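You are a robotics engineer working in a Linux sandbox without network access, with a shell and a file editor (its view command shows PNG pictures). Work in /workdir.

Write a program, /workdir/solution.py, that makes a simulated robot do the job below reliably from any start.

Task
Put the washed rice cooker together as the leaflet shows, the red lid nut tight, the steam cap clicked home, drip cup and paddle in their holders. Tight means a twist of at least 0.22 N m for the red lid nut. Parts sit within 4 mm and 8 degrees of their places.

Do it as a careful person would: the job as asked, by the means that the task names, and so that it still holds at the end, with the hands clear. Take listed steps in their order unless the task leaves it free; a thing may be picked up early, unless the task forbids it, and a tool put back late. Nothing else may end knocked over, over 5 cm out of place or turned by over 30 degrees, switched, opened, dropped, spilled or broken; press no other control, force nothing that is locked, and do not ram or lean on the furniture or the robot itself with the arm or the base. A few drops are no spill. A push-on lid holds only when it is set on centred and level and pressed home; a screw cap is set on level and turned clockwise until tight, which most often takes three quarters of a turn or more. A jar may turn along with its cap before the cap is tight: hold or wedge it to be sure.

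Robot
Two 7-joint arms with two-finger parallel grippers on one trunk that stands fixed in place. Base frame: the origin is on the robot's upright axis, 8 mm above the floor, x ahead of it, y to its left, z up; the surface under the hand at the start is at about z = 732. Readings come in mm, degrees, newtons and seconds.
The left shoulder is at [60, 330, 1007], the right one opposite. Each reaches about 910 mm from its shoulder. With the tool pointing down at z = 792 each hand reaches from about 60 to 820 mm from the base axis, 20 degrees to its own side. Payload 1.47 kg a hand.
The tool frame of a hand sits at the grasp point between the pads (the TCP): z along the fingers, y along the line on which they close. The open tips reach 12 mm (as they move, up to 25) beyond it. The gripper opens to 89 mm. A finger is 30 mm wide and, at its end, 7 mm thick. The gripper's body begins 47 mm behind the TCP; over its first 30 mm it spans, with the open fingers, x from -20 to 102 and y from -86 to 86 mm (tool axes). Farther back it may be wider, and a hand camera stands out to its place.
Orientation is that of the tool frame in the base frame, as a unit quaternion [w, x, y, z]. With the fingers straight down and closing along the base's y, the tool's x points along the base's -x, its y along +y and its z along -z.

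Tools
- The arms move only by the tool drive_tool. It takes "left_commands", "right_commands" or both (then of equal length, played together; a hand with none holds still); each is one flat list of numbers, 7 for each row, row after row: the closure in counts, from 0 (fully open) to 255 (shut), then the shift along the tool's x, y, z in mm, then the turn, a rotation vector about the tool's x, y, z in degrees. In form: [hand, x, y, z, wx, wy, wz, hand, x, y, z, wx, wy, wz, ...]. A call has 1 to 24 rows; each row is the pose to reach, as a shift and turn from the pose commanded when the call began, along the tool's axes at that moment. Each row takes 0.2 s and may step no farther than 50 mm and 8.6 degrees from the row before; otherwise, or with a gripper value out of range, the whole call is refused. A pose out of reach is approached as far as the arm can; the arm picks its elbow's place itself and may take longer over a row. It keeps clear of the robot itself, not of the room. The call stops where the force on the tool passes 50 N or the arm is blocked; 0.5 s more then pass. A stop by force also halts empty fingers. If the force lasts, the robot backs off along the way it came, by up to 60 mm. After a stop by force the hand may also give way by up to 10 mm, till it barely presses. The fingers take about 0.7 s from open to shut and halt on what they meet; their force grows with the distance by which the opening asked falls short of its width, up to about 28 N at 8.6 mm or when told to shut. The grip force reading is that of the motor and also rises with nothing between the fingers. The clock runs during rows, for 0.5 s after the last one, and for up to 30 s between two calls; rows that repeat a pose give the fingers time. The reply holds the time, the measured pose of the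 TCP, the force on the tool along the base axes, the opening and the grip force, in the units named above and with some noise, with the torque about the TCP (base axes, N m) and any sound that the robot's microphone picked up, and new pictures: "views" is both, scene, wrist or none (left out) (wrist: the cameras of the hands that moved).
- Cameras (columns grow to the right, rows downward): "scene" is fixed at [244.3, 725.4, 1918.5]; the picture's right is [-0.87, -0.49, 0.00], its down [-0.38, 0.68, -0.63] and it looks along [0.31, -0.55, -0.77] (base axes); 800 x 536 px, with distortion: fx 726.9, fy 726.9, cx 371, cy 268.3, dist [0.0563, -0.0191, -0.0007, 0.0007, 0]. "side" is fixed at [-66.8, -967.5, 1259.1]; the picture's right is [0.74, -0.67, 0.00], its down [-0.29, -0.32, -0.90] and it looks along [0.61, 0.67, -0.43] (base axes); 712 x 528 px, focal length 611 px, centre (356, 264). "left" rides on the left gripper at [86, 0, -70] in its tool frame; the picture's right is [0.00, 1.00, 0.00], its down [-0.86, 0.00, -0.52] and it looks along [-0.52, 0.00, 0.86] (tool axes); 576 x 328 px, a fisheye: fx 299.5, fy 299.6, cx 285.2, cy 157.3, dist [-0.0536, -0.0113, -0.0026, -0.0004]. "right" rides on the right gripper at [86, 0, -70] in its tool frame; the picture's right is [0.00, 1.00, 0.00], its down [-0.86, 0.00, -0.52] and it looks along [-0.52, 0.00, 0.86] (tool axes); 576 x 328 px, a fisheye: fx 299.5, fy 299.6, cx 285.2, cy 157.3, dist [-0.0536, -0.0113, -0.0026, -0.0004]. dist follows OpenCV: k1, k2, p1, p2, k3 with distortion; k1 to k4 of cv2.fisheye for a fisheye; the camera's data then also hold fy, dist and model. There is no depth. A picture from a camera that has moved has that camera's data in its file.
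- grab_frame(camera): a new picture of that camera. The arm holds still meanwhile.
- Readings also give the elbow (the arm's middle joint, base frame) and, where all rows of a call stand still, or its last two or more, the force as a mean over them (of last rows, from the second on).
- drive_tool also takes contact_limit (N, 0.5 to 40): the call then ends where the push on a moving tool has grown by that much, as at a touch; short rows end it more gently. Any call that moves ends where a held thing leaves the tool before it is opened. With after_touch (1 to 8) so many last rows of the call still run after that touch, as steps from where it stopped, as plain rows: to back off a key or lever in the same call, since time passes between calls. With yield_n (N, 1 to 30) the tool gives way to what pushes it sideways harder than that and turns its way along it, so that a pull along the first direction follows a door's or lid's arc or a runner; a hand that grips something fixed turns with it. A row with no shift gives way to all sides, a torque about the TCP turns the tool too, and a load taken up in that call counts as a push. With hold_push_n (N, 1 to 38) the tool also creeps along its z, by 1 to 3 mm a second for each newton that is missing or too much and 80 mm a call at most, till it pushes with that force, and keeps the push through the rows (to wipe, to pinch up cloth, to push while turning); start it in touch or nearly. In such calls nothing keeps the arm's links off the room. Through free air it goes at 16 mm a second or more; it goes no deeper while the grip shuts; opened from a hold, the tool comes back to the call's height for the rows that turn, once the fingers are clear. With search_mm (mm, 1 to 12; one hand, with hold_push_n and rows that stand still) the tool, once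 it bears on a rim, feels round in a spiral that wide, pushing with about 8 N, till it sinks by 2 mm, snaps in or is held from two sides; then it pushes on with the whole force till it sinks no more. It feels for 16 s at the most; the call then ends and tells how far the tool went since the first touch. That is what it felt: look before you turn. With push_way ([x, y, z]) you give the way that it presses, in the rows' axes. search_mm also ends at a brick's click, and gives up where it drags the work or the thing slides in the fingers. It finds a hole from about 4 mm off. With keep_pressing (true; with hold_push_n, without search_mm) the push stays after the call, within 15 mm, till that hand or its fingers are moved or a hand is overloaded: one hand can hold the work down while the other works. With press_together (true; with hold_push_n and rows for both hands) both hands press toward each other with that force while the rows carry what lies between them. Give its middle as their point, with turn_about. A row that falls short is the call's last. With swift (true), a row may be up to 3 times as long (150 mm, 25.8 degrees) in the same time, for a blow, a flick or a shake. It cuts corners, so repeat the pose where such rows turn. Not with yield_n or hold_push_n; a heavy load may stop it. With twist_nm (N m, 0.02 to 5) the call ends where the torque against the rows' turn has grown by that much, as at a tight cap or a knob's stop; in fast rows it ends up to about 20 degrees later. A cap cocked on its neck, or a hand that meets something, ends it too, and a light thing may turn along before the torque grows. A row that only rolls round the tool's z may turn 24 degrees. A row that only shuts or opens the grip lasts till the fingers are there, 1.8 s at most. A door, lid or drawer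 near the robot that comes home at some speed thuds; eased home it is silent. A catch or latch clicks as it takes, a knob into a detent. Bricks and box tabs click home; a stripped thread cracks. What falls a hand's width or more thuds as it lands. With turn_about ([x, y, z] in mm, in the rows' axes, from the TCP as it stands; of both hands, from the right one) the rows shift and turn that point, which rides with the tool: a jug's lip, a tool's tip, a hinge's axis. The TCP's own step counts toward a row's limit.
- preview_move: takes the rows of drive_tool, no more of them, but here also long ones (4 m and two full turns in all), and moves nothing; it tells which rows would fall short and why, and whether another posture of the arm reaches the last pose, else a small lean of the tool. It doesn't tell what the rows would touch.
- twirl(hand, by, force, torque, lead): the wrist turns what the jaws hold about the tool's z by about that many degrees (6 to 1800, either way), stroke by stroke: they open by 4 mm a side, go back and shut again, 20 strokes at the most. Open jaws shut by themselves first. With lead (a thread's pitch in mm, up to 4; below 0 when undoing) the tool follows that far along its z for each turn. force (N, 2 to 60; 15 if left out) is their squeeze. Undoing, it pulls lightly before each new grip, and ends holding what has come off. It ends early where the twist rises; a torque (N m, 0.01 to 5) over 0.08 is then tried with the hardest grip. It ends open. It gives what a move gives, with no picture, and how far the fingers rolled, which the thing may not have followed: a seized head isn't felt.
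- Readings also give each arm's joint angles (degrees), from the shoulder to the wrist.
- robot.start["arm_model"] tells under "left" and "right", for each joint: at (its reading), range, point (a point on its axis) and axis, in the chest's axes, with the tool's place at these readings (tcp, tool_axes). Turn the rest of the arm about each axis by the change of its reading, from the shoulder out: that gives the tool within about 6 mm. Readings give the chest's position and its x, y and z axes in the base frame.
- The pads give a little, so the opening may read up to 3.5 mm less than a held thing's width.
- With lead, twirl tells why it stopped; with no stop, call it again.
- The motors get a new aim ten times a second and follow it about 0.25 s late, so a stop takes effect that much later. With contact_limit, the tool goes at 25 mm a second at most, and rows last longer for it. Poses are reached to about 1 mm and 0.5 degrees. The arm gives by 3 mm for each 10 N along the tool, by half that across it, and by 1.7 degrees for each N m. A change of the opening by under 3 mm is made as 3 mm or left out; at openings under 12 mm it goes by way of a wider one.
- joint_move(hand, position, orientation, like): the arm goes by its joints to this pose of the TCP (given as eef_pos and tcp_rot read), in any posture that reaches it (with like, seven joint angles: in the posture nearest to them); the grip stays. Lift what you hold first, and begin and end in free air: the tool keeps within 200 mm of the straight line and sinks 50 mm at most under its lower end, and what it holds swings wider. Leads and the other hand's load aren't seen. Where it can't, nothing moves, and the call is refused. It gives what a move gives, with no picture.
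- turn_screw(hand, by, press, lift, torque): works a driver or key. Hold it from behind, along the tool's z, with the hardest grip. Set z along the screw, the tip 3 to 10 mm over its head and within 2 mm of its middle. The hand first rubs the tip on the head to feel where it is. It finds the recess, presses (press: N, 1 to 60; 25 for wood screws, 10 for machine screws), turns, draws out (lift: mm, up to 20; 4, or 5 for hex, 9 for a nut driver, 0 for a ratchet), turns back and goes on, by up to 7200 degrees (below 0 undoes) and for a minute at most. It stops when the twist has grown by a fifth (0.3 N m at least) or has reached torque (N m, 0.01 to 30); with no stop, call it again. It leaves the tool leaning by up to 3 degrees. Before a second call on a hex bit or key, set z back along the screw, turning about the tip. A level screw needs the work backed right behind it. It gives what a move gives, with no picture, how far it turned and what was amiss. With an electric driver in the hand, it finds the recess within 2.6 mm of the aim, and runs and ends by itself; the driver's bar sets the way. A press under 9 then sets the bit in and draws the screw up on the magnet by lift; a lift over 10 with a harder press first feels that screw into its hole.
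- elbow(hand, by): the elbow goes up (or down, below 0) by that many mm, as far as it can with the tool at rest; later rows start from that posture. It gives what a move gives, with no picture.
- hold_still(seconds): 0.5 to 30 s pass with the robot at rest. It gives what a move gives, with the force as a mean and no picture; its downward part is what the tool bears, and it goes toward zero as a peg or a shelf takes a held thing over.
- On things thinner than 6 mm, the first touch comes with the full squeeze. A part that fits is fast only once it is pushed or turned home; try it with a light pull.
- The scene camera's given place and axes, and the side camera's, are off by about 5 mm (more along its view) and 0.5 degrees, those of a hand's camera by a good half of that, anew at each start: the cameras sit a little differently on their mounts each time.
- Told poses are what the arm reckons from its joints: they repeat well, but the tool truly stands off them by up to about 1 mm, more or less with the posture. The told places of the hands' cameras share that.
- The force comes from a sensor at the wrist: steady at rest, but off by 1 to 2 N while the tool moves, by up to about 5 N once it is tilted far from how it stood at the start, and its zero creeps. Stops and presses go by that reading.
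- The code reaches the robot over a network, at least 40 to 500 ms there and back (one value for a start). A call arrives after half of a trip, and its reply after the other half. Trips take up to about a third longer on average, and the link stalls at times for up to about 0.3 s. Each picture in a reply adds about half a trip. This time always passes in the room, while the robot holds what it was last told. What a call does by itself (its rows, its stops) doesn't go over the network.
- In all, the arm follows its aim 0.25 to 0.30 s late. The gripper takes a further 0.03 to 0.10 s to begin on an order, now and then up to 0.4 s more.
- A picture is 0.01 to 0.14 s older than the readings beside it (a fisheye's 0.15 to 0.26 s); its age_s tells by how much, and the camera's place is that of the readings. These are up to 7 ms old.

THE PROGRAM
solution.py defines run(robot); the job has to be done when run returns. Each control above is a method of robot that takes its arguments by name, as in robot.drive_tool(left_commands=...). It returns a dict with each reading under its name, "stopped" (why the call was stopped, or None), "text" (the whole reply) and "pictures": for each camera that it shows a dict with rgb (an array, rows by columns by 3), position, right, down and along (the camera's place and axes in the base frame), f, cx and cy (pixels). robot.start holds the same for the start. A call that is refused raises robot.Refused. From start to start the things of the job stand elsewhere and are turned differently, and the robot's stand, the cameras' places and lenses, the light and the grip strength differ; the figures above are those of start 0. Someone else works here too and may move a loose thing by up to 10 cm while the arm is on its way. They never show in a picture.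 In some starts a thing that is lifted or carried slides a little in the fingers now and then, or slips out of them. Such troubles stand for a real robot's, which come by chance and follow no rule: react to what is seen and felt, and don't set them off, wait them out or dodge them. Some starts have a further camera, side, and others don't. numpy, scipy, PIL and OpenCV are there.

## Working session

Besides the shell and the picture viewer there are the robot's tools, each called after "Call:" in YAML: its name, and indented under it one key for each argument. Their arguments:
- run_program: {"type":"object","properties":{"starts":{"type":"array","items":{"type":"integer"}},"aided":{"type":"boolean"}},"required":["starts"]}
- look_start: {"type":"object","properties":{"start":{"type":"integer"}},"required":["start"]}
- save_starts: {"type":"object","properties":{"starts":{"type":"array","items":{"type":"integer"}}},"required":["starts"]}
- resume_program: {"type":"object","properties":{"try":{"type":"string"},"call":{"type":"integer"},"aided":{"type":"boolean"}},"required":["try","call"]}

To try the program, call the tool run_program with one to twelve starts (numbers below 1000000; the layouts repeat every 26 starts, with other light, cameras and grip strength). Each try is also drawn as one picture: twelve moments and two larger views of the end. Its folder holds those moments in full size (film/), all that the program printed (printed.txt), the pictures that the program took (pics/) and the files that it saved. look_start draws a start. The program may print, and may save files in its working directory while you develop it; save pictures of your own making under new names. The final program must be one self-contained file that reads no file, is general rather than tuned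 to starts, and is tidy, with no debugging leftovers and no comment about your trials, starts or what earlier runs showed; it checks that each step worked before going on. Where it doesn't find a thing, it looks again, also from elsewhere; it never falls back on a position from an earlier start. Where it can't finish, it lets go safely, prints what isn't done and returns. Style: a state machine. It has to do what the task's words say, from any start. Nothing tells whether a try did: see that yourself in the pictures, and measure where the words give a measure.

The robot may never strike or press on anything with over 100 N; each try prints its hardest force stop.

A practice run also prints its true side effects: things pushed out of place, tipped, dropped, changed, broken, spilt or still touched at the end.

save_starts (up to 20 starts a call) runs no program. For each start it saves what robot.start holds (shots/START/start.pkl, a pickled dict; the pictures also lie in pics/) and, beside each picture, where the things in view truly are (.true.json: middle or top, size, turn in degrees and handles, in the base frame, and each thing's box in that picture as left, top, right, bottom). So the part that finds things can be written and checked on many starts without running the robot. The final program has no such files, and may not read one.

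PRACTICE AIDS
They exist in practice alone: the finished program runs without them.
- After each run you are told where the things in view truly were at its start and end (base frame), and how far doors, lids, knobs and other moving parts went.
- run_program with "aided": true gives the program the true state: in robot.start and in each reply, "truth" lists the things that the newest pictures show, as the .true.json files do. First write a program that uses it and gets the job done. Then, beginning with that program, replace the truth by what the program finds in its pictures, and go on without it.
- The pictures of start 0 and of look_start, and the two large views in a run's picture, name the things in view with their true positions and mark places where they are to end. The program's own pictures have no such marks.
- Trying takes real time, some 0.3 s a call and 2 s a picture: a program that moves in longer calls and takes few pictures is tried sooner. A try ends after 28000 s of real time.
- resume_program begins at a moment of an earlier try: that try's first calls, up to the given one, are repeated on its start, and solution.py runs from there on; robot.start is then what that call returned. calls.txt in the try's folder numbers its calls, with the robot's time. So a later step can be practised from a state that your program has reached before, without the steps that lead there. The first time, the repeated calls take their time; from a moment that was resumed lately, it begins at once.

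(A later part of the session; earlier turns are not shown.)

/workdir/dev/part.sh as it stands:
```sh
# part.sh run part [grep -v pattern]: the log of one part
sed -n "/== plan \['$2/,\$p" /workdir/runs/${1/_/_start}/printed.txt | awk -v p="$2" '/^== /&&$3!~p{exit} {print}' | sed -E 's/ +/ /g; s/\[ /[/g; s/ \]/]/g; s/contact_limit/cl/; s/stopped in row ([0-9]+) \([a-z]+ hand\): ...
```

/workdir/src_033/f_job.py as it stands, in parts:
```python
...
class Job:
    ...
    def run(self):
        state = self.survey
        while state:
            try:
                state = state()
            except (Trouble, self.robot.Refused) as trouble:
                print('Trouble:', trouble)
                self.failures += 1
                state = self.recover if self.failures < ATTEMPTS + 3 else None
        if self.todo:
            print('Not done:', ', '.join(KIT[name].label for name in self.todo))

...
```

```bash
cd /workdir; python dev/rep.py 039 | sed 's/Trouble: //g; s/RECOVER/R/g; s/SEARCH/S/g' | cut -c1-2500
```

```text
039_start61 |pot l30 lower:15 (alig pot 0.27 e24.8) <<the left arm was stopped on its way: stopped in row 7 (left hand): the held thing left the tool; the >> R S <<no grip found for the inner pot>> R S <<no grip found for the inner pot>> R S <<REFUSED joint_move it found no way there; nothing moved>> r40 |insert l15 |gasket r0 |insert |plate r30 |lid r-15 |nut r25 |cap l15 lower:13 |pin l15 <<the left arm was stopped on its way: stopped in row 10 (left hand): the held thing left the tool; the>> R S l83 (alig pin 0.88 e2.5) (chec body 0.37 e0.6) |weight r30 |lid |paddle l40 (alig paddle 0.92 e4.3) (alig body 0.47 e1.3) (alig paddle 0.58 e5.2) (alig body 0.38 e0.6) (alig paddle 0.81 e5.3) (alig body 0.19 e1.3) <<the cooker body is not where it should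 be>> R PUT_ASIDE S r-63 (appr paddle 0.29 e644.5) <<the rice paddle is not where it was>> R S r-53 (appr paddle 0.50 e619.1) <<the fingers did not close on the rice paddle>> R S |cup r30> <<the right arm was stopped on its way: stopped in row 10 (right hand): the held thing left the tool; t>> R S r116> l-35> l0 |lid | END [] t1781 insert 3.7/0 paddle 635.9/1
039_start62 |pot l40 |insert r8 |gasket r0 |insert |plate r30 |lid r0 |nut r25 (chec nut 0.52 e0.7) |cap r30 |pin l30 |weight r30 |lid r0 RECENTRE |paddle l-53> <<REFUSED joint_move it found no way there; nothing moved>> <<REFUSED joint_move it found no way there; nothing moved>> r-63 POISE r-63 POISE |cup r35> l15 |lid | END [] t854 paddle 3.4/1
039_start63 |pot l50 (alig body 0.40 e2.6) |insert r8 <<the steaming insert slipped out of the fingers>> R S r15 |gasket r0 |insert |plate r15 |lid r-15 |nut r12 |cap r30 |pin r30 |weight r30 |lid |paddle r-63 <<the right arm was stopped on its way: out of reach>> R PUT_ASIDE <<the right arm was stopped on its way: out of reach>> R PUT_ASIDE S <<no grip found for the rice paddle>> R S <<no grip found for the rice paddle>> R S <<no grip found for the rice paddle>> R S <<no grip found for the rice paddle>> R S <<REFUSED joint_move it found no way there; nothing moved>> <<no grip found for the rice paddle>> R S <<no grip found for the rice paddle>> R <<Not done: rice paddle, drip cup>> END ['paddle'] t1041 pin 3.4/0 paddle 250.9/88 cup 558.3/0
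039_start64 |pot l40 (alig body 0.45 e0.5) (alig body 0.54 e0.4) |insert r8 |gasket r0 (chec gasket 0.70 e2.7) |insert r8 RECENTRE |plate r15 (alig gasket 0.00 e2.4) (chec plate 0.49 e2.8) |lid r-15 (alig plate 0.50 e2.6) (alig plate 0.50 e2.3) |nut r25 <<the red lid nut slipped out of the fingers>> R S l90> r-32 lower:20 |cap r30 |pin r30 <<the right arm was stopped on its way: stopped in row 11 (right hand): the held thing left the tool; t>> R S l83 |weight r15 |lid |paddle r-63 <<the right arm was stopped on its way: out of reach>> R PUT_ASIDE S r-63 <<the rice paddle slipped out of the fingers>> R S r-53 POISE r-20 (appr paddle 0.52 e12.7) <<the fingers did not close on the rice paddle>> R S r0 POISE |cup r30> r10 |lid | END [] t1455 paddle 3.6/1
039_start65 |pot l40 (alig body 0.48 e1.3) |insert r8 <<the right arm was stopped on its way: stopped in row 6 (right hand): the held thing left the tool; th>> R S r0 |gasket r0 |insert |plate r30 |lid r-15 |nut r0 |cap r30 |pin l30 |weight r30 <<the right arm was stopped on its way: stopped in row 8 (right hand): the held thing left the tool; th>> R S r15 |lid |paddle l-63> r-63 POISE |cup r30> r0 |lid | END [] t911 paddle 3.4/2
039_start66 |pot l50 (alig body 0.52 e4.1) (alig body 0.48 e3.8) (alig body 0.85 e5.0) (alig body 0.61 e4.5) lower:55 (alig body 0.63 e4.9) (alig body 0.53 e5.0) <<the inner pot does not go into its seat>> lower:76 R PUT_ASIDE <<a pose is out of the left arm's reach>> R PUT_ASIDE S r40 (alig body 0.39 e6.1) |insert l15 |gasket r0 |insert |plate r30 |lid r-15 |nut r12 |cap l30 |pin l15 |weight l30 |lid |paddle l-63> (appr paddle 0.78 e2.7) r-63 POISE r-63 POISE |cup r45> l0 (appr cup 0.32 e7.3) <<the drip cup is not where it was>> R S l0 |lid | END [] t1335 paddle 3.7/1
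039_start67 |pot l50 (alig body 0.34 e2.5) (alig body 0.44 e0.8) |insert l8 |gasket r0 |insert (insp insert 0.92 e2.4) |plate r30 |lid r-15 |nut l12 |cap l15 lower:17 |pin l15 |weight l15 <<the fingers did not close on the pressure weight>> R S l15 (alig lid 0.90 e2.4) |lid |paddle l40 (appr paddle 0.75 e2.5) (alig paddle 0.96 e5.9) (alig body 0.30 e1.8) (alig paddle 0.71 e6.3) (alig body 0.26 e2.4) (alig paddle 0.71 e7.9) (alig body 0.26 e1.8) lower:65 (alig paddle 0.69 e10.0) (alig body 0.23 e1.8) <<the rice paddle does not go into its seat>> lower:98 R PUT_ASIDE S l-88> r-53 POISE r-63 POISE r-63 POISE |cup r45> l0 (appr cup 0.42 e7.2) <<the fingers did not close on the drip cup>> R S l0 |lid | END [] t1269
039_start68 |pot l30 |insert r8 |gasket r0 |insert |plate r30 |lid r-15 |nut r12 |cap l45 (alig lid 0.31 e0.4) |pin l30 |weight r30 <<the fingers did not close on the pressure weight>> R S r15 |lid |paddle l-63> r-63 POISE |cup r35> l15 |lid | END [] t878 paddle 3.1/1
039_start69 |pot l50 (alig body 0.12 e0.4) <<the cooker body is not where it should be>> R PUT_ASIDE <<a pose is out of the left arm's reach>> R PUT_ASIDE S |insert l15 |gasket r0 |insert |plate r30 |lid r-15 |nut r25 |cap l30 |pin l15 |weight r15 |lid |paddle l-63> r-63 POISE r0 POISE |cup r30> l0 |lid | END [] t920 paddle 3.1/1
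039_start70 |pot l40 (alig body 0.74 e2.5) |insert r8 |gasket r0 |insert |plate r15 |lid r-15 |nut l40 |cap r30 |pin l30 |weight <<no grip found for the pressure weight>> R S r15 lower:18 |lid |paddle l-63> r-63 POISE r-20 POISE |cup r30> r10 |lid | END [] t912 paddle 4.1/1
```

```bash
cd /workdir; bash dev/part.sh 039_61 paddle '^      \.' 200 | head -120
```

```text
== plan ['paddle'] call 552 t 929
 .553 r J [-20 -39 -1 138 0 60 -1] [399.7 -460.6 1080.1] F [-0.3 -0.2 0.] T0.03 w 88.9 
 move left seat w 20 lean 40 cost 5.6 [-15. 11. 2. 126. 70. 7. -78.] [28. 48. 1. 63. 40. 49. -74.]
== approach ['paddle'] call 553 t 933
 .554 l [0 0. 0 0. 0 0 -0.] [400.4 460.1 1080.1] F [-0.6 0.1 0.2] T-0.03 w 88.5 
 .555 l J [-16 1 -1 130 46 12 -56] [601.8 507.6 974.9] F [-1.2 0.1 -0.5] T-0.03 w 88.9 
 track approach paddle 0.92 d [-1. -0.1 0.] [0 0 -0.] err [0.1 0.4 -0.1] yaw 0.1 tilt 1.1/1 | prior err [1.1 0.5 -0.1] yaw 0.1 tilt 1.1/1
== grasp ['paddle'] call 557 t 937
 .558 l [157. 0 0. 0 0 0. -0.] [601.7 507.2 974.6] F [-1.1 -0.4 0.] T0.01 w 34.3 
 .559 l [157. -9.3 0 34.1 0 0 0.] [617.2 508.3 942.7] F [-1.2 0.1 -0.5] T-0.04 w 34.3 
 .560 l [157. -21. 0 24.1 0 0. -0.] {'cl': 4} [617.2 508.2 910.3] F [-1. -0.2 -0.4] T0.00 w 34.3 
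 .561 l [255. 0 0. 0 0. 0 -0.] [617.2 508.2 910.3] F [-1.1 -0.2 -0.3] T0.00 w 21.1 
 .562 l [255. 32.9 -0.1 -37.7 0 0. -0.] [617.3 507.7 960.6] F [-1.1 0.2 -1.1] T-0.04 w 21.1 
== carry ['paddle'] call 562 t 946
 .563 l [255. 166.3 288. -60.7 -30.4 0.9 31.] [718.8 224.7 1116.2] F [0.1 0.5 -0.3] T-0.06 w 21.1 
 .564 l [255. 140.4 299.7 -20.2 -25.8 -3.3 31.9] [595.1 -58.1 1236.3] F [0.8 1.2 0.5] T-0.10 w 21.1 
 .565 l [255. -69.7 -78.5 202.7 0 0. -0.] {'cl': 8} [683.8 -123.1 1036.] F [0.9 1. 0.4] T-0.09 w 21.1 
== align ['paddle'] call 565 t 965
 track see_held paddle 0.92 d [-0.6 0 -0.7] [-0.1 1.1 0.2] err [0.4 -0.7 -4.3] yaw -0.5 tilt 1.1/0 | prior err [0.2 -0.4 -4.3] yaw -0.2 tilt 0.2/0
 track sight body 0.47 d [-0.4 -0.8 -0.] [0 0 0.1] err [0.8 -1.3 -0.2] yaw -0.2 tilt 0.0/0 | prior err [1. -0.4 -0.2] yaw -0.3 tilt 0.0/0
 .568 l [255. -18.4 0 23.6 0.1 -1.1 -0.2] [684.1 -123.9 1006.5] F [1. 1.4 0.5] T-0.11 w 21.1 
 track see_held paddle 0.58 d [0 0 0.] [1.2 1.4 0.8] err [1.8 -1.7 -5.2] yaw -0.0 tilt 2.3/1 | prior err [-0.1 -0.5 -5.1] yaw -0.1 tilt 0.3/1
 hunt paddle 0.70 err [1.5 -1.3 -9.8] yaw 0.1 tilt 2.6/1
 track sight body 0.38 d [-0.4 0.1 -0.] [0 0 -0.2] err [0.6 -0.3 -0.2] yaw -0.6 tilt 0.0/0 | prior err [1. -0.4 -0.2] yaw -0.3 tilt 0.0/0
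== lower ['paddle'] call 570 t 969
 .571 l [255. -16. -0.4 20.2 -1.2 -1.4 -0.8] [684.8 -124.2 980.4] F [1.2 1.1 1.] T-0.12 w 21.1 
 .572 l [255. -0.1 0.5 -0.3 -0.1 -0.2 -0.] [683.9 -124.7 980.7] F [1.3 0.8 1.1] T-0.13 w 21.1 
 .573 l [255. -0.3 -0.2 -0.2 0 0.2 0.1] [684.7 -123.9 980.5] F [0.9 1. 0.8] T-0.09 w 21.1 
 .574 l [255. 0 0.3 0 0 0.1 0.1] [683.6 -123.5 980.6] F [1. 0.8 0.7] T-0.10 w 21.1 
 .575 l [255. -4.9 -0.2 6.3 0 0 -0.] {'cl': 3} [684. -123.8 972.6] F [1.3 1.1 0.7] T-0.13 w 21.1 
 .576 l [255. -20.8 -0.9 26.9 0 0 0.] {'cl': 3} [684.1 -123.9 971.4] F [1.1 1. 1.3] T-0.11 w 21.1 TOUCH3
 .577 l [255. -20.1 -0.9 25.9 0 0 0.] {'cl': 3} [684.1 -123.9 971.4] F [0.8 0.9 1.5] T-0.07 w 21.1 TOUCH2
 .578 l [255. -21.6 -0.9 27.9 0 0 0.] {'cl': 7} [683.9 -123.9 971.4] F [1. 0.9 2.] T-0.09 w 21.1 TOUCH6
 .579 l [255. 11.9 0.2 -15.1 -0.1 -0.2 -0.1] [684. -123.5 990.1] F [0.8 0.9 0.9] T-0.08 w 21.1 
== align ['paddle'] call 579 t 980
 track see_held paddle 0.81 d [-0.7 0 0.3] [0 -0.1 -0.6] err [0.9 -1.3 -5.3] yaw 0.2 tilt 0.2/3 | prior err [1.5 -1.7 -4.7] yaw -0.2 tilt 0.2/3
 track sight body 0.19 d [0 -0.9 -0.] [0 0 0.1] err [1.2 -1.3 -0.2] yaw -0.3 tilt 0.0/0 | prior err [1. -0.4 -0.2] yaw -0.3 tilt 0.0/0
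Trouble: the cooker body is not where it should be
== recover ['paddle'] call 581 t 980
== put_aside ['paddle'] call 581 t 980
 .582 l [255. 6.1 0.3 -7.9 0 0 -0.] [684. -123.4 999.2] F [0.8 1.2 0.5] T-0.09 w 21.1 
== carry ['paddle'] call 582 t 982
 .583 l [255. 48.1 11. -76.2 -0.1 -0.3 -0.3] [674.6 -116.5 1090.] F [1.2 0.8 0.3] T-0.12 w 21.1 
 .584 l [255. -145.4 -109.7 -294.3 25.1 -2.1 -30.3] [742.6 190.9 1232.9] F [-0.3 0.4 0.1] T-0.01 w 21.1 
 .585 l [255. -184.5 -157.1 -263.7 25.2 4.1 -36.8] [622.5 508.5 1345.8] F [-0.6 -0.1 -1.2] T-0.01 w 21.1 
 .586 l [255. -169.2 -6. 210.3 0 0. 0.] {'cl': 8} [622. 508.9 1076.2] F [-0.9 -0.1 -0.6] T-0.02 w 21.1 
== set_down ['paddle'] call 586 t 1006
 .587 l [255. -59.1 -2.1 73.4 0 0. 0.] {'cl': 3} [621.9 508.7 982.] F [-0.9 0 0.] T-0.02 w 21.1 
 .588 l [255. -41.8 -1.5 52. 0 0. 0.] {'cl': 3} [621.7 509.7 915.4] F [-0.8 0.1 -0.5] T-0.03 w 21.1 
 .589 l [255. -21.4 -0.8 26.6 0 0 0.] {'cl': 3} [621.5 509. 902.1] F [-1. -0.3 0.5] T-0.01 w 21.1 TOUCH12
 .590 l [255. -13.1 -0.5 16.3 0 0 0.] {'cl': 3} [621.4 509.1 902.1] F [-0.9 0 0.6] T-0.01 w 21.1 TOUCH3
 .591 l [157. 0 0. 0 0. 0 -0.] [621.5 509.1 902.] F [-0.9 -0.1 0.] T0.00 w 33.9 
 .592 l [157. 30.1 1.1 -37.4 0 0 -0.] [621.4 510.1 949.9] F [-1. 0.3 -0.5] T-0.04 w 33.9 
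== search ['paddle'] call 592 t 1022
 .593 l J [-22 9 5 107 -1 42 1] [632.3 510. 1007.] F [-0.9 0.1 -0.1] T-0.03 w 33.9 
 .594 l [0 0 0 0. 0 0. 0.] [632.5 509.8 1007.2] F [-1. 0 0.] T-0.03 w 88.9 
 .597 l J [1 1 10 129 -70 57 118] [564.7 385.8 967.3] F [-1.4 -1.1 -0.9] T-0.13 w 88.9 
 .600 l J [-26 1 -20 129 70 58 -119] [506.1 572.7 967.3] F [-0.4 0.5 0.2] T-0.05 w 88.9 
 track follow block 0.86 d [-1.3 0.1 0.9] [0 0 -0.5] err [0.4 0.7 0.] yaw -0.4 tilt 0.0/0 | prior err [1.7 0.7 -0.9] yaw 0.1 tilt 0.0/0
 hunt paddle 0.00 err [62.1 -644.4 24.] yaw -84.3 tilt 8.0/1
 .603 l J [-26 -12 0 130 0 40 0] [504.2 541.9 1007.9] F [-1. 0 -0.2] T-0.04 w 88.9 
 .606 l J [12 -16 2 146 -64 64 122] [454.6 409.2 967.3] F [-1.5 -1.1 -1.3] T-0.15 w 88.9 
 .609 l J [-61 -16 -3 146 64 64 -122] [370. 586. 967.] F [-0.5 0.1 -0.2] T-0.02 w 88.9 
 track follow block 0.90 d [-1.6 0.3 1.3] [0 0. -0.6] err [0.1 0.9 0.5] yaw -0.5 tilt 0.0/0 | prior err [1.7 0.7 -0.9] yaw 0.1 tilt 0.0/0
 hunt paddle 0.00 err [62.1 -644.4 24.] yaw -84.3 tilt 8.0/1
 .612 l J [-15 53 -2 39 2 66 0] [804.7 541.3 1007.1] F [-0.5 0 0.1] T-0.03 w 88.9 
 .615 l J [7 28 -3 93 -66 53 106] [733.2 419.2 967.2] F [-1.3 -1.1 -0.9] T-0.10 w 88.9 
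 .618 l J [-38 26 2 91 64 55 -101] [679.5 607.2 1007.7] F [-0.5 0.4 -0.1] T-0.02 w 88.9 
 .619 l J [-38 28 3 93 66 53 -106] [680.2 607.5 968.6] F [-0.6 0.2 -0.1] T0.01 w 88.9 
 hunt paddle 0.00 err [62.1 -644.4 24.] yaw -84.3 tilt 8.0/1
 .622 l J [4 -21 0 139 0 40 0] [504.3 298.9 1006.9] F [-0.2 0.6 0.3] T-0.04 w 88.9 
 .625 l J [46 -23 4 152 -60 68 123] [396.6 208.9 967.6] F [-1.3 -0.8 -0.9] T-0.06 w 88.9 
 .628 l J [-40 -23 -2 152 60 69 -123] [409.8 403.7 968.1] F [0.4 0.6 0.1] T-0.09 w 88.9 
 track follow body 0.92 d [-0.6 1.1 -0.2] [0 0 -0.] err [0.2 0.6 -0.3] yaw -0.4 tilt 0.0/0 | prior err [1. -0.4 -0.2] yaw -0.3 tilt 0.0/0
 track follow block 0.68 d [-1. -0.6 0.7] [0 0 -0.6] err [0.8 0.1 -0.2] yaw -0.5 tilt 0.0/0 | prior err [1.7 0.7 -0.9] yaw 0.1 tilt 0.0/0
 hunt paddle 0.00 err [62.1 -644.4 24.] yaw -84.3 tilt 8.0/1
 .631 l J [3 41 -1 60 1 57 0] [804.1 300.4 1007.5] F [-0.3 0.3 0.2] T-0.03 w 88.9 
 .634 l J [26 24 -2 100 -67 53 108] [697.8 206.7 968.1] F [-1.2 -0.8 -1.] T-0.06 w 88.9 
 .637 l J [-22 24 4 100 67 53 -108] [706.1 402.5 967.] F [0.2 0.4 -0.1] T-0.07 w 88.9 
 track follow body 0.82 d [-0.2 0.6 0.] [0 0. 0.] err [0.8 0.1 -0.2] yaw -0.3 tilt 0.0/0 | prior err [1. -0.4 -0.2] yaw -0.3 tilt 0.0/0
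 hunt paddle 0.10 err [61.4 -642.3 24.3] yaw -84.3 tilt 6.6/1
 .640 l J [30 -6 1 125 0 39 0] [502.9 58.3 1007.1] F [-0.2 0.4 0.7] T-0.02 w 88.9 
 .643 l J [63 -12 4 142 -66 61 121] [365.2 27.5 967.] F [-1.2 -0.4 -1.1] T-0.01 w 88.9 
 .646 l J [-1 -12 -3 142 66 62 -121] [467.7 194.4 967.8] F [1.3 1. 0.6] T-0.19 w 88.9 
 track follow block 0.93 d [-0.4 0.4 0.5] [0 0 -0.5] err [1.3 1.1 -0.4] yaw -0.4 tilt 0.0/0 | prior err [1.7 0.7 -0.9] yaw 0.1 tilt 0.0/0
 hunt paddle 0.22 err [59.6 -628.4 24.7] yaw -84.3 tilt 3.0/1
 .649 l J [1 32 -1 88 67 54 -104] [742.1 185.8 967.3] F [1. 0.9 0.1] T-0.15 w 88.9 
 .652 l J [20 25 0 95 0 22 0] [735.9 82.7 998.3] F [-0.5 0.4 -0.3] T-0.04 w 88.9 
 .655 l J [-20 -39 -1 139 0 60 -1] [400.5 459.1 1080.5] F [-0.5 0.2 0.] T-0.03 w 88.9 
 .656 r J [27 35 2 79 -2 28 1] [740.1 27.6 998.5] F [-0.4 -0.4 -0.3] T0.05 w 88.9 
 track follow body 0.93 d [-0.5 0 0.2] [0 0. -0.] err [0.6 -0.4 0.] yaw -0.4 tilt 0.0/0 | prior err [1. -0.4 -0.2] yaw -0.3 tilt 0.0/0
 hunt paddle 0.28 err [57.5 -619. 23.6] yaw -84.3 tilt 9.5/1
 .659 r J [20 -16 -1 135 0 39 0] [504.1 -178.2 1007.3] F [-0.3 -0.3 -0.1] T0.03 w 88.9 
 .662 r J [-22 -19 -2 149 63 66 -123] [439.4 -304.1 967.1] F [-0.4 -0.8 -0.2] T0.03 w 88.9 
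 .665 r J [57 -20 4 149 -62 66 122] [376.2 -119.2 967.9] F [-0.3 -0.3 0.] T0.08 w 88.9 
 hunt paddle 0.58 err [59.4 -619. 23.9] yaw -85.0 tilt 9.6/1
 .668 r J [11 46 1 51 0 61 0] [804. -179.1 1007.5] F [-0.4 -0.3 -0.2] T0.04 w 88.9 
 .671 r J [-11 26 2 97 67 53 -107] [724. -295.5 968.2] F [-0.3 -0.7 -0.2] T0.04 w 88.9 
 .674 r J [12 19 -1 104 0 20 0] [733.7 -193.7 998.9] F [-0.3 -0.3 -0.1] T0.04 w 88.9 
 track follow body 0.79 d [0.1 -0.5 -0.2] [0 0 0.1] err [1.2 -0.9 -0.4] yaw -0.2 tilt 0.0/0 | prior err [1. -0.4 -0.2] yaw -0.3 tilt 0.0/0
 hunt paddle 0.53 err [62.5 -632. 24.1] yaw -84.5 tilt 0.8/1
 .677 r J [-11 -20 -1 138 0 40 0] [504. -420.5 1007.7] F [-0.3 -0.2 -0.1] T0.04 w 88.9 
 .680 r J [-53 -22 -3 151 61 68 -123] [384.7 -496.2 967.6] F [-0.4 -0.6 -0.2] T0.07 w 88.9 
 .683 r J [29 -22 4 151 -61 68 123] [423.8 -304.9 967.2] F [-0.1 -0.2 0.2] T0.04 w 88.9 
 hunt paddle 0.56 err [60.5 -628.5 24.7] yaw -84.3 tilt 3.8/1
 .686 r J [-7 42 0 57 0 58 0] [804.3 -420.2 1007.] F [-0.1 -0.5 0.] T0.05 w 88.9 
 .689 r J [-31 24 3 99 67 53 -108] [690.6 -505.2 967.8] F [-0.2 -0.7 -0.2] T0.07 w 88.9 
 .692 r J [17 24 -4 99 -67 52 108] [714.5 -311.6 966.9] F [-0.2 -0.1 0.1] T0.05 w 88.9 
 hunt paddle 0.70 err [61. -643.3 24.3] yaw -84.2 tilt 7.0/1
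== advance ['paddle'] call 694 t 1250
The rice paddle is in place.
== inspect ['paddle'] call 694 t 1250
 .695 r J [17 16 1 94 0 48 0] [676.2 -139.7 1027.3] F [-0.3 -0.3 -0.1] T0.03 w 88.9 
 .698 r J [-9 9 5 115 68 53 -110] [634.9 -230.4 993.7] F [-0.3 -0.8 -0.2] T0.04 w 88.9 
 .701 r J [35 9 4 115 -70 54 110] [591.1 -87.9 994.] F [-0.5 -0.4 0.] T0.10 w 88.9 
 track sight body 0.78 d [0 -0.3 -0.3] [0 0 0.1] err [1.1 -0.7 -0.4] yaw -0.3 tilt 0.0/0 | prior err [1. -0.4 -0.2] yaw -0.3 tilt 0.0/0
 hunt paddle 0.40 err [60.5 -637.5 24.4] yaw -84.7 tilt 4.4/1
 INSP paddle est [-1. -140.2] tilt 7.0 true [39.6 504.2] 1
== plan ['paddle'] call 703 t 1264
 move right seat w 20 lean -63 cost 2.7 [-7. 55. 1. 66. 65. 91. 56.] [-4. 50. 1. 69. 60. 86. 59.]
```

```bash
cd /workdir; cat src/e_plan.py
```

```text
# ---------------------------------------------------------------- planning

DETOUR = 5
GLANCES = [(0, 22), (45, 55), (-45, 55), (0, 38), (0, 55), (0, 5), (0, 68)]


@dataclass
class Grip:
    """The hand's pose in the frame of the part that it holds."""
    pose: np.ndarray
    hold: Hold
    cost: float

    @property
    def opening(self):
        return self.hold.width + self.hold.play


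@dataclass
class Stance:
    """An arm's posture with which it has a grip on a part that lies at pose."""
    pose: np.ndarray
    joints: np.ndarray
    cost: float


@dataclass
class Move:
    """It ends in the part's 'seat', at a 'relay' on the way there or, after trouble, 'aside'."""
    side: str
    grip: Grip
    pick: Stance
    put: Stance
    kind: str = 'relay'
    hover: float = 30

    @property
    def cost(self):
        return self.grip.cost + self.pick.cost + self.put.cost


def grips_of(part):
    grips = []
    for hold in part.holds:
        for heading, lean in itertools.product(hold.headings, hold.leans):
            hand, tip = tool(heading, lean), tip_reach(hold.width)
            bite = apply(hand, (-13 * np.clip(lean / 40, -1, 1), 0, tip - max(abs(lean) - 50, 0) * .35))
            bite[2] = apply(hand, [(-15, 0, tip), (15, 0, tip)])[:, 2].min()
            skew = 0 if hold.cost < ASKEW else abs(wrap(2 * heading)) / 2
            pose = inv(hold.rest) @ shifted(hand, hold.point - bite)
            grips.append(Grip(pose, hold, hold.cost + (lean / 45) ** 2 + skew / 15))
    return grips


def way_off(hand):
    """The steepest way in which a hand can leave a grip, sliding along its pads."""
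    return unit(UP - hand[2, 1] * hand[:3, 1])


class Planner:
    """Chooses grips, resting spots and ways for the arms."""

    def __init__(self, world, chains):
        self.world, self.chains = world, chains
        self.area = None

    def arm_gap(self, side, poses, joints, opening, skip=(), extra=None, slim=1):
        """Room round hand and forearm in each pose; that round the fingers is counted slim times."""
        tools, points, _ = self.chains[side].forward(joints)
        spheres = hand_spheres(opening)
        centres = spheres[:, :3] @ poses[:, :3, :3].transpose(0, 2, 1) + poses[:, None, :3, 3]
        forearm = np.linspace(points[:, 5], points[:, 3], 5, axis=1) + (poses - tools)[:, None, :3, 3]
        centres, radii = np.concatenate([centres, forearm], 1), np.r_[spheres[:, 3], [55] * 5]
        gap = np.minimum(self.world.gap(centres, skip, extra), centres[..., 2] - self.world.table) - radii
        return (gap * np.where(radii < 7, slim, 1)).min(1)

    def stances(self, name, side, grip, poses, rise=50):
        """For each of the poses, the best way to have this grip on the part there and to lift it by rise."""
        part, chain = KIT[name], self.chains[side]
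        options = (np.array(poses)[:, None] @ np.array([spin(turn) for turn in part.turns])).reshape(-1, 4, 4)
        hands = options @ grip.pose
        joints, cost = np.zeros((len(options), 7)), np.full(len(options), np.inf)
        near = (hands[:, 2, 2] < .05) & (norm(hands[:, :3, 3] - 247 * hands[:, :3, 2] - chain.shoulder) < 720) \
            & (abs(hands[:, 2, 1]) < np.where(abs(options[:, 2, 2]) < .2, .2, .6))
        if near.any():
            joints[near], cost[near] = chain.solve(hands[near], rise=rise)
            if tilt_of(part.slant):
                cost[near] += chain.solve(options[near] @ part.slant @ grip.pose, joints[near], rise)[1] / 4
        found = []
        for pose, rows in zip(poses, np.arange(len(options)).reshape(len(poses), -1)):
            some = rows[np.isfinite(cost[rows])]
            if len(some):
                gap = self.arm_gap(side, hands[some], joints[some], grip.opening, extra={name: pose}, slim=3)
                cost[some] += np.where(gap > 1, 4 / np.maximum(gap, 1), np.inf) + 3 * abs(hands[some, 2, 1])
            best = rows[cost[rows].argmin()]
            found.append(Stance(options[best], joints[best], cost[best]))
        return found

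    def viewpoints(self, place, distance, skip):
        """(side, pose, joints) from which a hand's camera has the place in the middle of its picture, best first."""
        found = []
        for side, chain in sorted(self.chains.items(), key=lambda item: norm(place - item[1].shoulder)):
            hands = np.array([tool(bearing(place - chain.shoulder) + aside, lean) for aside, lean in GLANCES])
            hands[:, :3, 3] = place - hands[:, :3, :3] @ (CAMERA_AT + distance * CAMERA_ALONG)
            joints, strain = chain.solve(hands)
            usable = np.isfinite(strain) & (self.arm_gap(side, hands, joints, OPEN) > 30)
            found += [(side, hands[i], joints[i]) for i in np.flatnonzero(usable)]
        found.sort(key=lambda viewpoint: not self.world.in_sight(place, apply(viewpoint[1], CAMERA_AT), skip))
        return found if len(found) > 2 or distance > 450 else found + self.viewpoints(place, distance + 70, skip)

    def poke(self, place, side):
        """(side, pose, point of the tool) with which shut fingers best press down on place; side is preferred."""
        options = []
        for (name, chain), lean in itertools.product(self.chains.items(), (0, 20, 35, 50)):
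            tip = vec(-15 * (lean > 0), 0, tip_reach(0))
            hands = np.array([tool(bearing(place - chain.shoulder) + aside, lean) for aside in (0, 30, -30, 60, -60)])
            hands[:, :3, 3] = place - hands[:, :3, :3] @ tip
            joints, strain = chain.solve(hands, rise=40)
            gap = self.arm_gap(name, hands, joints, 0, ('cap',), slim=3)
            cost = strain + np.where(gap > 6, 10 / np.maximum(gap, 6), np.inf) + lean / 100 + 2 * (name != side)
            options.append((cost.min(), name, hands[cost.argmin()], tip))
        return min(options, key=lambda option: option[0])[1:]

    def free_spots(self, name):
        """Poses in which the part can rest on the table, within reach of both arms and no more upset than it is."""
        part, spots, chosen = KIT[name], [], []
        upset = max(tilt_of(self.world.poses[name]), tilt_of(part.attitudes()[0])) + 15
        attitudes = [pose for pose in part.attitudes() if tilt_of(pose) < upset]
        places = itertools.product(range(400, 720, 40), range(-440, 441, 40))
        for place in sorted(places, key=lambda place: math.dist(place, (520, 0))):
            if len(chosen) < 8 and all(math.dist(place, other) > 110 for other in chosen):
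                for pose in frame((*place, self.world.table)) @ attitudes:
                    points = apply(pose, part.hull)
                    if self.world.gap(np.vstack([points, points.mean(0)]), (name,)).min() > 30 and self.on_table(points):
                        spots.append(pose)
                        chosen += [place] * (place not in chosen)
        return spots

    def on_table(self, points):
        return all(cv2.pointPolygonTest(self.area, (x, y), False) >= 0 for x, y, _ in points)

    def mark_table(self):
        """Whatever lies between the things as they were found is table."""
        feet = [apply(pose, KIT[name].solids[0].outline()) for name, pose in self.world.poses.items()]
        self.area = cv2.convexHull(np.vstack(feet)[:, :2].astype(np.float32))

    def next_move(self, name, goal, failed):
        """The move that takes the part to goal or, where no grip suits both ends, to a resting spot on the way there.

        The grips of the failed moves are avoided.
        """
        part, moves = KIT[name], []
        hover = part.entry + part.sag
        for side, grip in itertools.product(self.chains, grips_of(part)):
            grip.cost += sum(side == move.side and np.allclose(grip.pose, move.grip.pose) for move in failed) ** 2 / 2
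            moves.append(Move(side, grip, *self.stances(name, side, grip, [self.world.poses[name]]),
                              *self.stances(name, side, grip, [goal], hover), 'seat', hover))
            moves[-1].put.cost += 0 if grip.hold.seats else np.inf
        best = min(moves, key=lambda move: move.cost)
        spots = self.free_spots(name) if best.cost > DETOUR else []
        if spots:
            best = self.by_way_of(name, moves, spots)
        if not np.isfinite(best.cost):
            raise Trouble('no grip found for the %s' % part.label)
        return best

    def by_way_of(self, name, moves, spots):
        """The first of the cheapest series of moves, where the grip may be changed at any of the spots."""
        upset = tilt_of(self.world.poses[name]) + 15
        moves = sorted(moves, key=lambda move: move.grip.cost + move.pick.cost)[:8] \
            + sorted(moves, key=lambda move: move.grip.cost + move.put.cost)[:8] \
            + [move for move in moves if move.grip.hold.cost < ASKEW and 45 < tilt_of(move.grip.hold.rest) < upset]
        stances = [self.stances(name, move.side, move.grip, spots) + [move.put] for move in moves]
        costs = np.array([[stance.cost for stance in row] for row in stances])
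        grips, to_go = vec(*(move.grip.cost for move in moves)), np.r_[[np.inf] * len(spots), 0]
        for _ in range(3):
            to_go[:-1] = DETOUR / 2 + (costs[:, :-1].T + grips + (costs + to_go).min(1)).min(1)
        totals = (costs + to_go).T + grips + [move.pick.cost for move in moves]
        spot, way = np.unravel_index(totals.argmin(), totals.shape)
        if spot == len(spots) or not np.isfinite(totals.min()):
            return moves[way]
        return Move(moves[way].side, moves[way].grip, moves[way].pick, stances[way][spot])

    def way_out(self, name, move):
        """A move that ends the given one on a free spot of the table, from high enough for the part to hang anyhow."""
        spots = self.free_spots(name)
        hover = min(norm(apply(inv(move.grip.pose), KIT[name].hull) - PAD).max() + 15, 180)
        puts = self.stances(name, move.side, move.grip, spots, hover) if spots else []
        put = min(puts, key=lambda stance: stance.cost, default=move.pick)
        return Move(move.side, move.grip, move.pick, put if np.isfinite(put.cost) else move.pick, 'aside', hover)

    def way_up(self, name, pose, up):
        """The shortest shift along the table after which nothing is in the way of lifting the part along up."""
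        shifts = np.array(grid((32, 8), (32, 8), 0))
        column = apply(pose, KIT[name].hull) + np.arange(5, 130, 12)[:, None, None] * up
        gaps = self.world.gap(column + shifts[:, None, None], (name,)).min((1, 2))
        return shifts[(np.minimum(gaps, 8) - norm(shifts) / 8).argmax()]

    def route(self, arm, goal, joints, load, gentle):
        """Waypoints (pose, joints) of a low way to goal that keeps the arm and its load (name, pose in hand) clear.

        A gentle way rises and falls in straight lines, so its waypoints have the joints of the pose under them.
        """
        chain, start, end = arm.chain, (arm.aim, arm.joints), (goal, joints)
        skip = load[:1] if load else ()

        def room(poses, postures):
            gap = self.arm_gap(arm.side, poses, postures, min(arm.width, OPEN), skip)
            if load:
                points = np.array([apply(pose @ load[1], KIT[load[0]].hull) for pose in poses])
                gap = np.minimum(gap, np.minimum(self.world.gap(points, skip), points[..., 2] - self.world.table).min(1))
            return gap

        def raised(pose, seed):
            """The pose itself and some above it, drawn towards the shoulder where they are out of reach."""
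            inward = unit((chain.shoulder - pose[:3, 3]) * (1, 1, 0))
            found = [(0, pose, seed)]
            for rise in (40, 90, 140, 200, 270):
                poses = [shifted(pose, rise * UP + back * inward) for back in (0, 12, 30, 60, 110)]
                postures, strain = chain.solve(poses, found[-1][2])
                found += [(rise, poses[i], postures[i]) for i in np.flatnonzero(np.isfinite(strain))[:1]]
            return [(rise, (pose, seed if gentle else posture)) for rise, pose, posture in found]

        ends = room(*map(np.array, zip(start, end)))
        pairs = sorted(itertools.product(raised(*start), raised(*end)),
                       key=lambda pair: sum(rise + 30 * (rise > 0) for rise, _ in pair)
                       + 2 * bool(load) * max(pose[2, 3] for _, (pose, _) in pair))
        for margin, slope in ((min(KIT[load[0]].sag, 45) if load else 22, .25), (15, .1), (6, .05)):
            for (rise, out), (fall, over) in pairs:
                way = [start] + [out] * (rise > 0) + [over] * (fall > 0) + [end]
                poses, postures = map(np.concatenate, zip(*(
                    chain.between(a, b, np.linspace(0, 1, 6 + int(np.abs(b[1] - a[1]).max() / 2)))
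                    for a, b in zip(way, way[1:]))))
                needed = np.minimum(ends[0] - 4 + slope * norm((poses - poses[0])[:, :2, 3]),
                                    ends[1] - 4 + slope * norm((poses - poses[-1])[:, :2, 3]))
                if (room(poses, postures) > np.minimum(needed, margin)).all():
                    return way
        raise Trouble('no clear way for the %s arm' % arm.side)
```

```bash
cd /workdir; bash dev/part.sh 039_63 paddle 'xxxx' 200 | head -64; echo; bash dev/part.sh 039_64 paddle 'xxxx' 200 | head -32
```

```text
== plan ['paddle'] call 390 t 658
 move right seat w 20 lean -63 cost 3.0 [52. 60. -2. 60. -88. 32. -73.] [-25. 44. 1. 81. 58. 87. 52.]
== approach ['paddle'] call 390 t 658
 .391 r J [54 50 -3 69 -85 32 -75] [607.1 270.2 931.3] F [0.2 -0.1 0.] T0.02 w 88.7 
 track approach paddle 0.88 d [-0.5 -0.7 0.4] [0 0 -0.1] err [0.1 0.3 0.7] yaw -0.3 tilt 1.1/1 | prior err [0.6 1. 0.3] yaw -0.2 tilt 1.1/1
== grasp ['paddle'] call 393 t 663
 .394 r [157. 0 0. 0 0 0 -0.] [607.5 269.9 930.7] F [0.6 -0.1 0.] T0.04 w 33.9 
 .395 r [157. 11.7 -0.5 29.8 0.1 0 0.] [628.4 275.1 907.9] F [0.3 -0.3 0.2] T0.07 w 33.9 
 .396 r [157. 29.2 0 14. 0 0 0.] {'cl': 4} [628.5 275.4 875.4] F [0.6 0 0.4] T0.03 w 33.9 
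 .397 r [255. 0 0 0 0 0 0.] [628.9 275.2 874.9] F [0.5 0.1 0.3] T0.01 w 20.3 
 .398 r [255. -45.1 0 -21.7 0 0 0.] [628.5 275.2 924.9] F [0.5 -0.1 -0.1] T0.04 w 20.3 
== carry ['paddle'] call 398 t 674
 .399 r [255. -180.2 0 -86.7 0 0 0.] [628.3 275.5 1124.4] F [0.6 -0.1 0.1] T0.04 w 20.3 
 .400 r [255. 4.5 -306.1 59. 39.2 5.6 73.1] [756.4 -7.5 1094.9] F [0.4 -0.1 0.3] T0.00 w 20.3 
 .401 r [255. -171.6 -113.7 65.5 36.3 -8.6 71.9] [749.3 -146. 1069.2] F [0.5 -0.1 0.3] T-0.02 w 20.3 
Trouble: the right arm was stopped on its way: out of reach
== recover ['paddle'] call 401 t 685
== put_aside ['paddle'] call 401 t 685
 .402 r [255. -0.9 4.2 -9. 0 0 -0.] [746.7 -147. 1078.1] F [0.3 0 0.1] T-0.02 w 20.3 
== carry ['paddle'] call 402 t 688
 .403 r [255. 139.9 -263.7 47.6 24.7 30.3 4.] [746.7 -147.1 1078.] F [0.3 0 0.] T-0.01 w 20.3 
Trouble: the right arm was stopped on its way: out of reach
== recover ['paddle'] call 403 t 689
== put_aside ['paddle'] call 403 t 689
== set_down ['paddle'] call 403 t 689
 .404 r [255. 8.5 -40.2 86.1 0 0 -0.] {'cl': 3} [747. -146.9 982.] F [0.2 0.1 0.2] T-0.01 w 20.3 
 .405 r [255. 8.5 -40.2 86.1 0 0 -0.] {'cl': 3} [747.4 -147.3 934.1] F [0.8 0 1.] T-0.01 w 20.3 TOUCH14
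 .406 r [255. 8. -40.3 85.2 0 0. 0.] {'cl': 3} [747.3 -147.3 934.1] F [0.2 0 1.2] T-0.01 w 20.3 TOUCH2
 .407 r [157. 0 0. 0 0 0. 0.] [747.3 -147.6 935.4] F [0 -0.6 3.] T-0.03 w 33.9 heard: thud
 .408 r [157. -4. 20.5 -43.2 0 0. 0.] [747.7 -147.7 982.4] F [0.2 -0.1 0.2] T-0.01 w 33.9 
== search ['paddle'] call 408 t 702
 .409 r J [-4 31 3 78 58 58 -91] [764.3 -205.7 1052.8] F [0.3 -0.1 0.3] T0.03 w 33.9 
 .410 r J [-2 36 0 83 66 54 -102] [765.4 -206.1 962.2] F [1. -0.7 0.7] T0.13 w 33.9 
 .411 r [0 0 0 0 0 0. -0.] [764.9 -206.1 962.1] F [0.4 -0.1 0.1] T0.04 w 88.4 
 .414 r J [40 31 -2 62 -52 68 77] [705.5 -20.1 1162.9] F [0.2 -0.1 0.2] T-0.01 w 88.4 
 .415 r J [38 36 -2 83 -65 54 103] [704.8 -20.2 962.2] F [0.2 -0.6 0.3] T0.03 w 88.4 
 .418 r J [18 29 0 89 0 24 0] [764.3 -104.4 993.3] F [0.4 0 0.3] T0.01 w 88.4 
 track follow block 0.99 d [-1.8 1.5 -0.1] [0 0. -0.1] err [-1.8 1.5 -0.1] yaw -0.3 tilt 0.0/0 | prior err [0.3 0.5 0.] yaw -0.2 tilt 0.0/0
 hunt paddle 0.15 err [-123.5 -191.4 107.9] yaw -22.9 tilt 1.7/88
 hunt paddle 0.29 err [-139.5 446.9 82.3] yaw 89.9 tilt 4.3/88
 .421 r J [-20 -39 -1 139 0 60 -1] [399.8 -460.2 1080.3] F [0.3 0.1 0.5] T-0.01 w 88.4 
 .422 l J [16 59 4 63 65 47 -102] [754.8 -33.1 849.3] F [1.5 1.8 -0.7] T-0.24 w 88.4 
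 .425 l J [-20 -39 -1 138 0 60 -1] [400. 460. 1080.] F [-1.2 0 -0.7] T-0.02 w 88.4 
 .426 r J [16 40 1 70 0 48 0] [768.9 -118.3 949.4] F [0.4 0 0.2] T0.00 w 88.4 
 .429 r J [-21 -39 -1 139 0 60 -2] [399.2 -461.6 1080.5] F [0.4 -0.2 0.3] T0.00 w 88.4 
 .430 l J [14 49 3 69 64 50 -100] [748.6 -5.2 913.4] F [1.7 1.8 -0.6] T-0.26 w 88.4 
== plan ['paddle'] call 432 t 753
Trouble: no grip found for the rice paddle
== recover ['paddle'] call 432 t 753
 .433 l [0 36.9 0 -25.8 0 0 -0.] [747.9 -5.1 958.6] F [1.2 1.8 -0.5] T-0.20 w 88.4 
== search ['paddle'] call 433 t 764
 .434 l J [-20 -39 0 139 0 60 -1] [399.8 459.7 1079.7] F [-0.8 0.1 -0.5] T-0.02 w 88.4 
 .435 r J [19 43 0 58 0 58 0] [769.6 -85.5 1002.5] F [0.5 0.1 0.1] T0.00 w 88.4 
 .438 r J [41 22 -1 97 -65 55 104] [641.8 -25.2 1002.1] F [0.6 -0.2 0.1] T-0.02 w 88.4 
 .439 r J [42 25 -2 99 -68 53 109] [641.3 -25.4 962.1] F [-0.1 -0.6 0.] T0.06 w 88.4 
 .442 r J [19 18 0 106 0 18 0] [701.8 -108.1 993.4] F [0.5 0.1 0.2] T0.00 w 88.4 
 track follow body 0.91 d [0.6 0 -0.4] [0 0. 0.1] err [0 1.3 0.6] yaw 0.2 tilt 0.0/0 | prior err [-0.7 1.4 0.9] yaw 0.1 tilt 0.0/0
 track follow block 0.99 d [-1.6 1.9 0.3] [0 0. -0.] err [-1.7 1.9 0.4] yaw -0.2 tilt 0.0/0 | prior err [0.3 0.5 0.] yaw -0.2 tilt 0.0/0
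 hunt paddle 0.13 err [-121.3 -178.5 107.2] yaw -22.9 tilt 7.4/88
 hunt paddle 0.25 err [-135.7 448.1 82.5] yaw 89.6 tilt 1.1/88
 .445 r J [-20 -39 0 139 0 60 -1] [400.6 -459.3 1079.5] F [0.5 -0.1 0.1] T-0.01 w 88.4 
 .446 l J [14 49 3 69 64 51 -100] [747.5 -5.3 913.2] F [1.1 1.9 -0.6] T-0.19 w 88.4 
 .449 l J [32 41 0 116 0 -46 -1] [647.6 -37.7 884.] F [-0.9 2.5 -2.] T-0.26 w 88.4 
 .452 l J [-20 -39 0 139 0 60 -1] [400.7 459.5 1079.4] F [-1.2 0.2 -0.7] T-0.03 w 88.4 

== plan ['paddle'] call 539 t 939
 move right seat w 20 lean -63 cost 3.2 [63. 59. -2. 61. -81. 45. -72.] [-20. 49. 1. 71. 57. 91. 55.]
== approach ['paddle'] call 539 t 939
 .540 r J [65 48 -1 67 -76 48 -79] [517.3 319.9 973.4] F [-0.9 0.3 -0.7] T-0.07 w 88.8 
 .541 r J [66 51 -2 67 -78 47 -75] [517.7 319.5 933.1] F [-0.8 0.1 -0.6] T-0.04 w 88.8 
 track approach paddle 0.67 d [1.5 -0.9 0.1] [0 0 -0.1] err [1.1 0.9 -0.1] yaw 0.3 tilt 1.1/1 | prior err [-0.4 1.8 -0.2] yaw 0.4 tilt 1.1/1
== grasp ['paddle'] call 543 t 946
 .544 r [157. 0 0. 0 0 0. 0.] [517.7 319.6 933.4] F [-0.9 0.1 -0.5] T-0.04 w 34.1 
 .545 r [157. 11. -1.1 31.8 0.1 0 0.] [541.6 323.1 910.5] F [-1. 0.4 -0.2] T-0.08 w 34.1 
 .546 r [157. 0.7 -0.3 0.1 0 0 -0.] [541.1 321.8 908.8] F [-1. 0.6 -0.4] T-0.11 w 34.1 
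 .547 r [157. -0.6 0.5 0 0 0 -0.] [541.6 323.1 909.5] F [-0.8 0.3 -0.2] T-0.08 w 34.1 
 .548 r [157. 0 -0.2 -0.2 0 0 -0.] [541.5 323. 909.1] F [-1. 0.3 -0.3] T-0.08 w 34.1 
 .549 r [157. 28.3 0 13.6 0 0 -0.] {'cl': 4} [541.3 322.7 877.8] F [-1.1 0.3 -0.2] T-0.08 w 34.1 
 .550 r [255. 0 0. 0 0 0 -0.] [541.2 322.8 877.9] F [-1.1 0.3 -0.2] T-0.08 w 20.4 
 .551 r [255. -45.1 0 -21.7 0 0 -0.] [541.3 322.8 928.1] F [-0.7 0.4 -0.8] T-0.09 w 20.4 
== carry ['paddle'] call 551 t 959
 .552 r [255. -233.8 -20.6 -136.8 0 0. 0.] [523.5 298.4 1197.8] F [-0.9 0.4 -0.5] T-0.09 w 20.0 
 .553 r [255. 15.6 -271.2 111.4 39.8 10.2 68.5] [663.1 47.7 1135.5] F [-0.7 0.7 -0.4] T-0.04 w 20.0 
 .554 r [255. -143.5 -87.4 95.9 37.9 -5.1 67.9] [669. 9. 1123.9] F [-0.1 0.9 -0.2] T-0.07 w 20.0 
Trouble: the right arm was stopped on its way: out of reach
== recover ['paddle'] call 554 t 970
== put_aside ['paddle'] call 554 t 970
 .555 r [255. -3.5 4.6 -8.2 0 0. 0.] [668. 8.4 1127.5] F [-0.3 0.7 -0.5] T-0.05 w 20.0 
== carry ['paddle'] call 555 t 972
 .556 r [255. 135.5 -120.7 134.9 26. 36.2 38.3] {'cl': 8} [631.6 76.5 915.2] F [0 0.3 -0.2] T-0.02 w 20.0 
== set_down ['paddle'] call 556 t 984
 .557 r [255. -39.7 -0.1 85.1 0 0 0.] {'cl': 3} [631.2 76.2 821.2] F [0.3 0.4 -0.2] T-0.01 w 20.0 
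 .558 r [255. -18.2 0 39. 0 0. 0.] {'cl': 3} [630.7 76.8 778.] F [0.6 0.4 -0.1] T0.01 w 20.0 
 .559 r [255. -14.3 0 30.6 0 0. 0.] {'cl': 3} [631.2 76.8 774.] F [0.4 0.3 0.6] T0.01 w 20.0 TOUCH5
 .560 r [255. -12.7 0 26.9 0 0. 0.] {'cl': 3} [631. 76.4 774.] F [0 0.2 0.3] T0.00 w 20.0 TOUCH3
 .561 r [157. 0 0 0 0 0 -0.] [630.9 76.3 773.9] F [0.1 0.4 0.] T-0.01 w 34.1 
 .562 r [157. 20.3 0 -43.5 0 0 -0.] [630.3 75.7 821.7] F [0 0.5 0.] T-0.03 w 34.1 
```

```bash
cd /workdir/dev; cat log.py; cat > /tmp/q.py <<'E'
import pickle,sys,numpy as np
def load(r):
    f=open('/workdir/runs/%s/log.pkl'%r,'rb')
    while True:
        try: yield pickle.load(f)
        except EOFError: return
np.set_printoptions(precision=1,suppress=True,linewidth=200)
for r,a,b in (('039_start63',398,404),('039_start64',551,556)):
    n=-1
    for k,kw,rep in load(r):
        if isinstance(rep,str): continue
        n+=1
        if a<=n<=b:
            print(n,k,np.array(rep['right_joint angles']),rep['right_eef_pos'],[l[:400] for l in rep['text'].splitlines() if 'reach' in l])
        if n>b: break
E
python /tmp/q.py; python - <<'E'
import pickle
s=pickle.load(open('/workdir/shots/0/start.pkl','rb'))
print(s['arm_model']['right']['range'])
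E
```

```text
import pickle
def calls(d):
    f=open(f'/workdir/runs/{d}/log.pkl','rb'); o=[]
    while True:
        try: o.append(pickle.load(f))
        except EOFError: return o
398 drive_tool [ 52.8  54.8  -2.3  62.5 -82.5  31.9 -79. ] [628.5, 275.2, 924.9] []
399 drive_tool [  49.4   46.7    7.8   49.9  -64.5   43.3 -109.4] [628.3, 275.5, 1124.4] []
400 drive_tool [ 33.3  51.1   3.6  34.5 -40.1  72.8 -64.8] [756.4, -7.5, 1094.9] []
401 drive_tool [ 24.1  54.8  -5.6  23.8 -18.4  90.3 -39.2] [749.3, -146.0, 1069.2] ['right hand out of reach, approached as far as the arm can: row 12 (row 12: the arm is stretched; short by 15.0 mm and 6.0 degrees)']
402 drive_tool [ 24.9  55.2  -9.9  21.8 -14.6  91.4 -40.5] [746.7, -147.0, 1078.1] []
403 drive_tool [ 24.9  55.2  -9.9  21.9 -14.6  91.4 -40.5] [746.7, -147.1, 1078.0] ['right hand out of reach, approached as far as the arm can: row 1 (row 1: the arm is stretched; short by 3.0 mm and 0.0 degrees)']
404 drive_tool [ 27.2  42.   -9.5  60.7 -18.   66.8 -32.2] [747.0, -146.9, 982.0] []
551 drive_tool [ 63.6  54.8  -2.4  61.7 -76.8  45.5 -77.3] [541.3, 322.8, 928.1] []
552 drive_tool [  62.3   41.4    4.9   46.5  -61.8   60.4 -108.8] [523.5, 298.4, 1197.8] []
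553 drive_tool [ 44.3  53.7   0.2  20.2 -37.5  91.8 -66.9] [663.1, 47.7, 1135.5] []
554 drive_tool [ 41.6  52.1  -3.5  22.7 -31.2  94.2 -57.9] [669.0, 9.0, 1123.9] ['right hand out of reach, approached as far as the arm can: row 6 (row 6: the arm is stretched; short by 13.0 mm and 5.0 degrees)']
555 drive_tool [ 41.6  52.9  -4.   20.5 -30.3  95.1 -58.8] [668.0, 8.4, 1127.5] ['right hand out of reach, approached as far as the arm can: row 2 (row 2: the arm is stretched; short by 7.0 mm and 0.0 degrees)']
556 drive_tool [ 23.3  33.7  12.3  88.1   7.7  36.6 -33. ] [631.6, 76.5, 915.2] []
[[-175.0, 175.0], [-116.0, 118.0], [-175.0, 175.0], [-3.0, 181.0], [-175.0, 175.0], [-95.0, 178.0], [-175.0, 175.0]]
```

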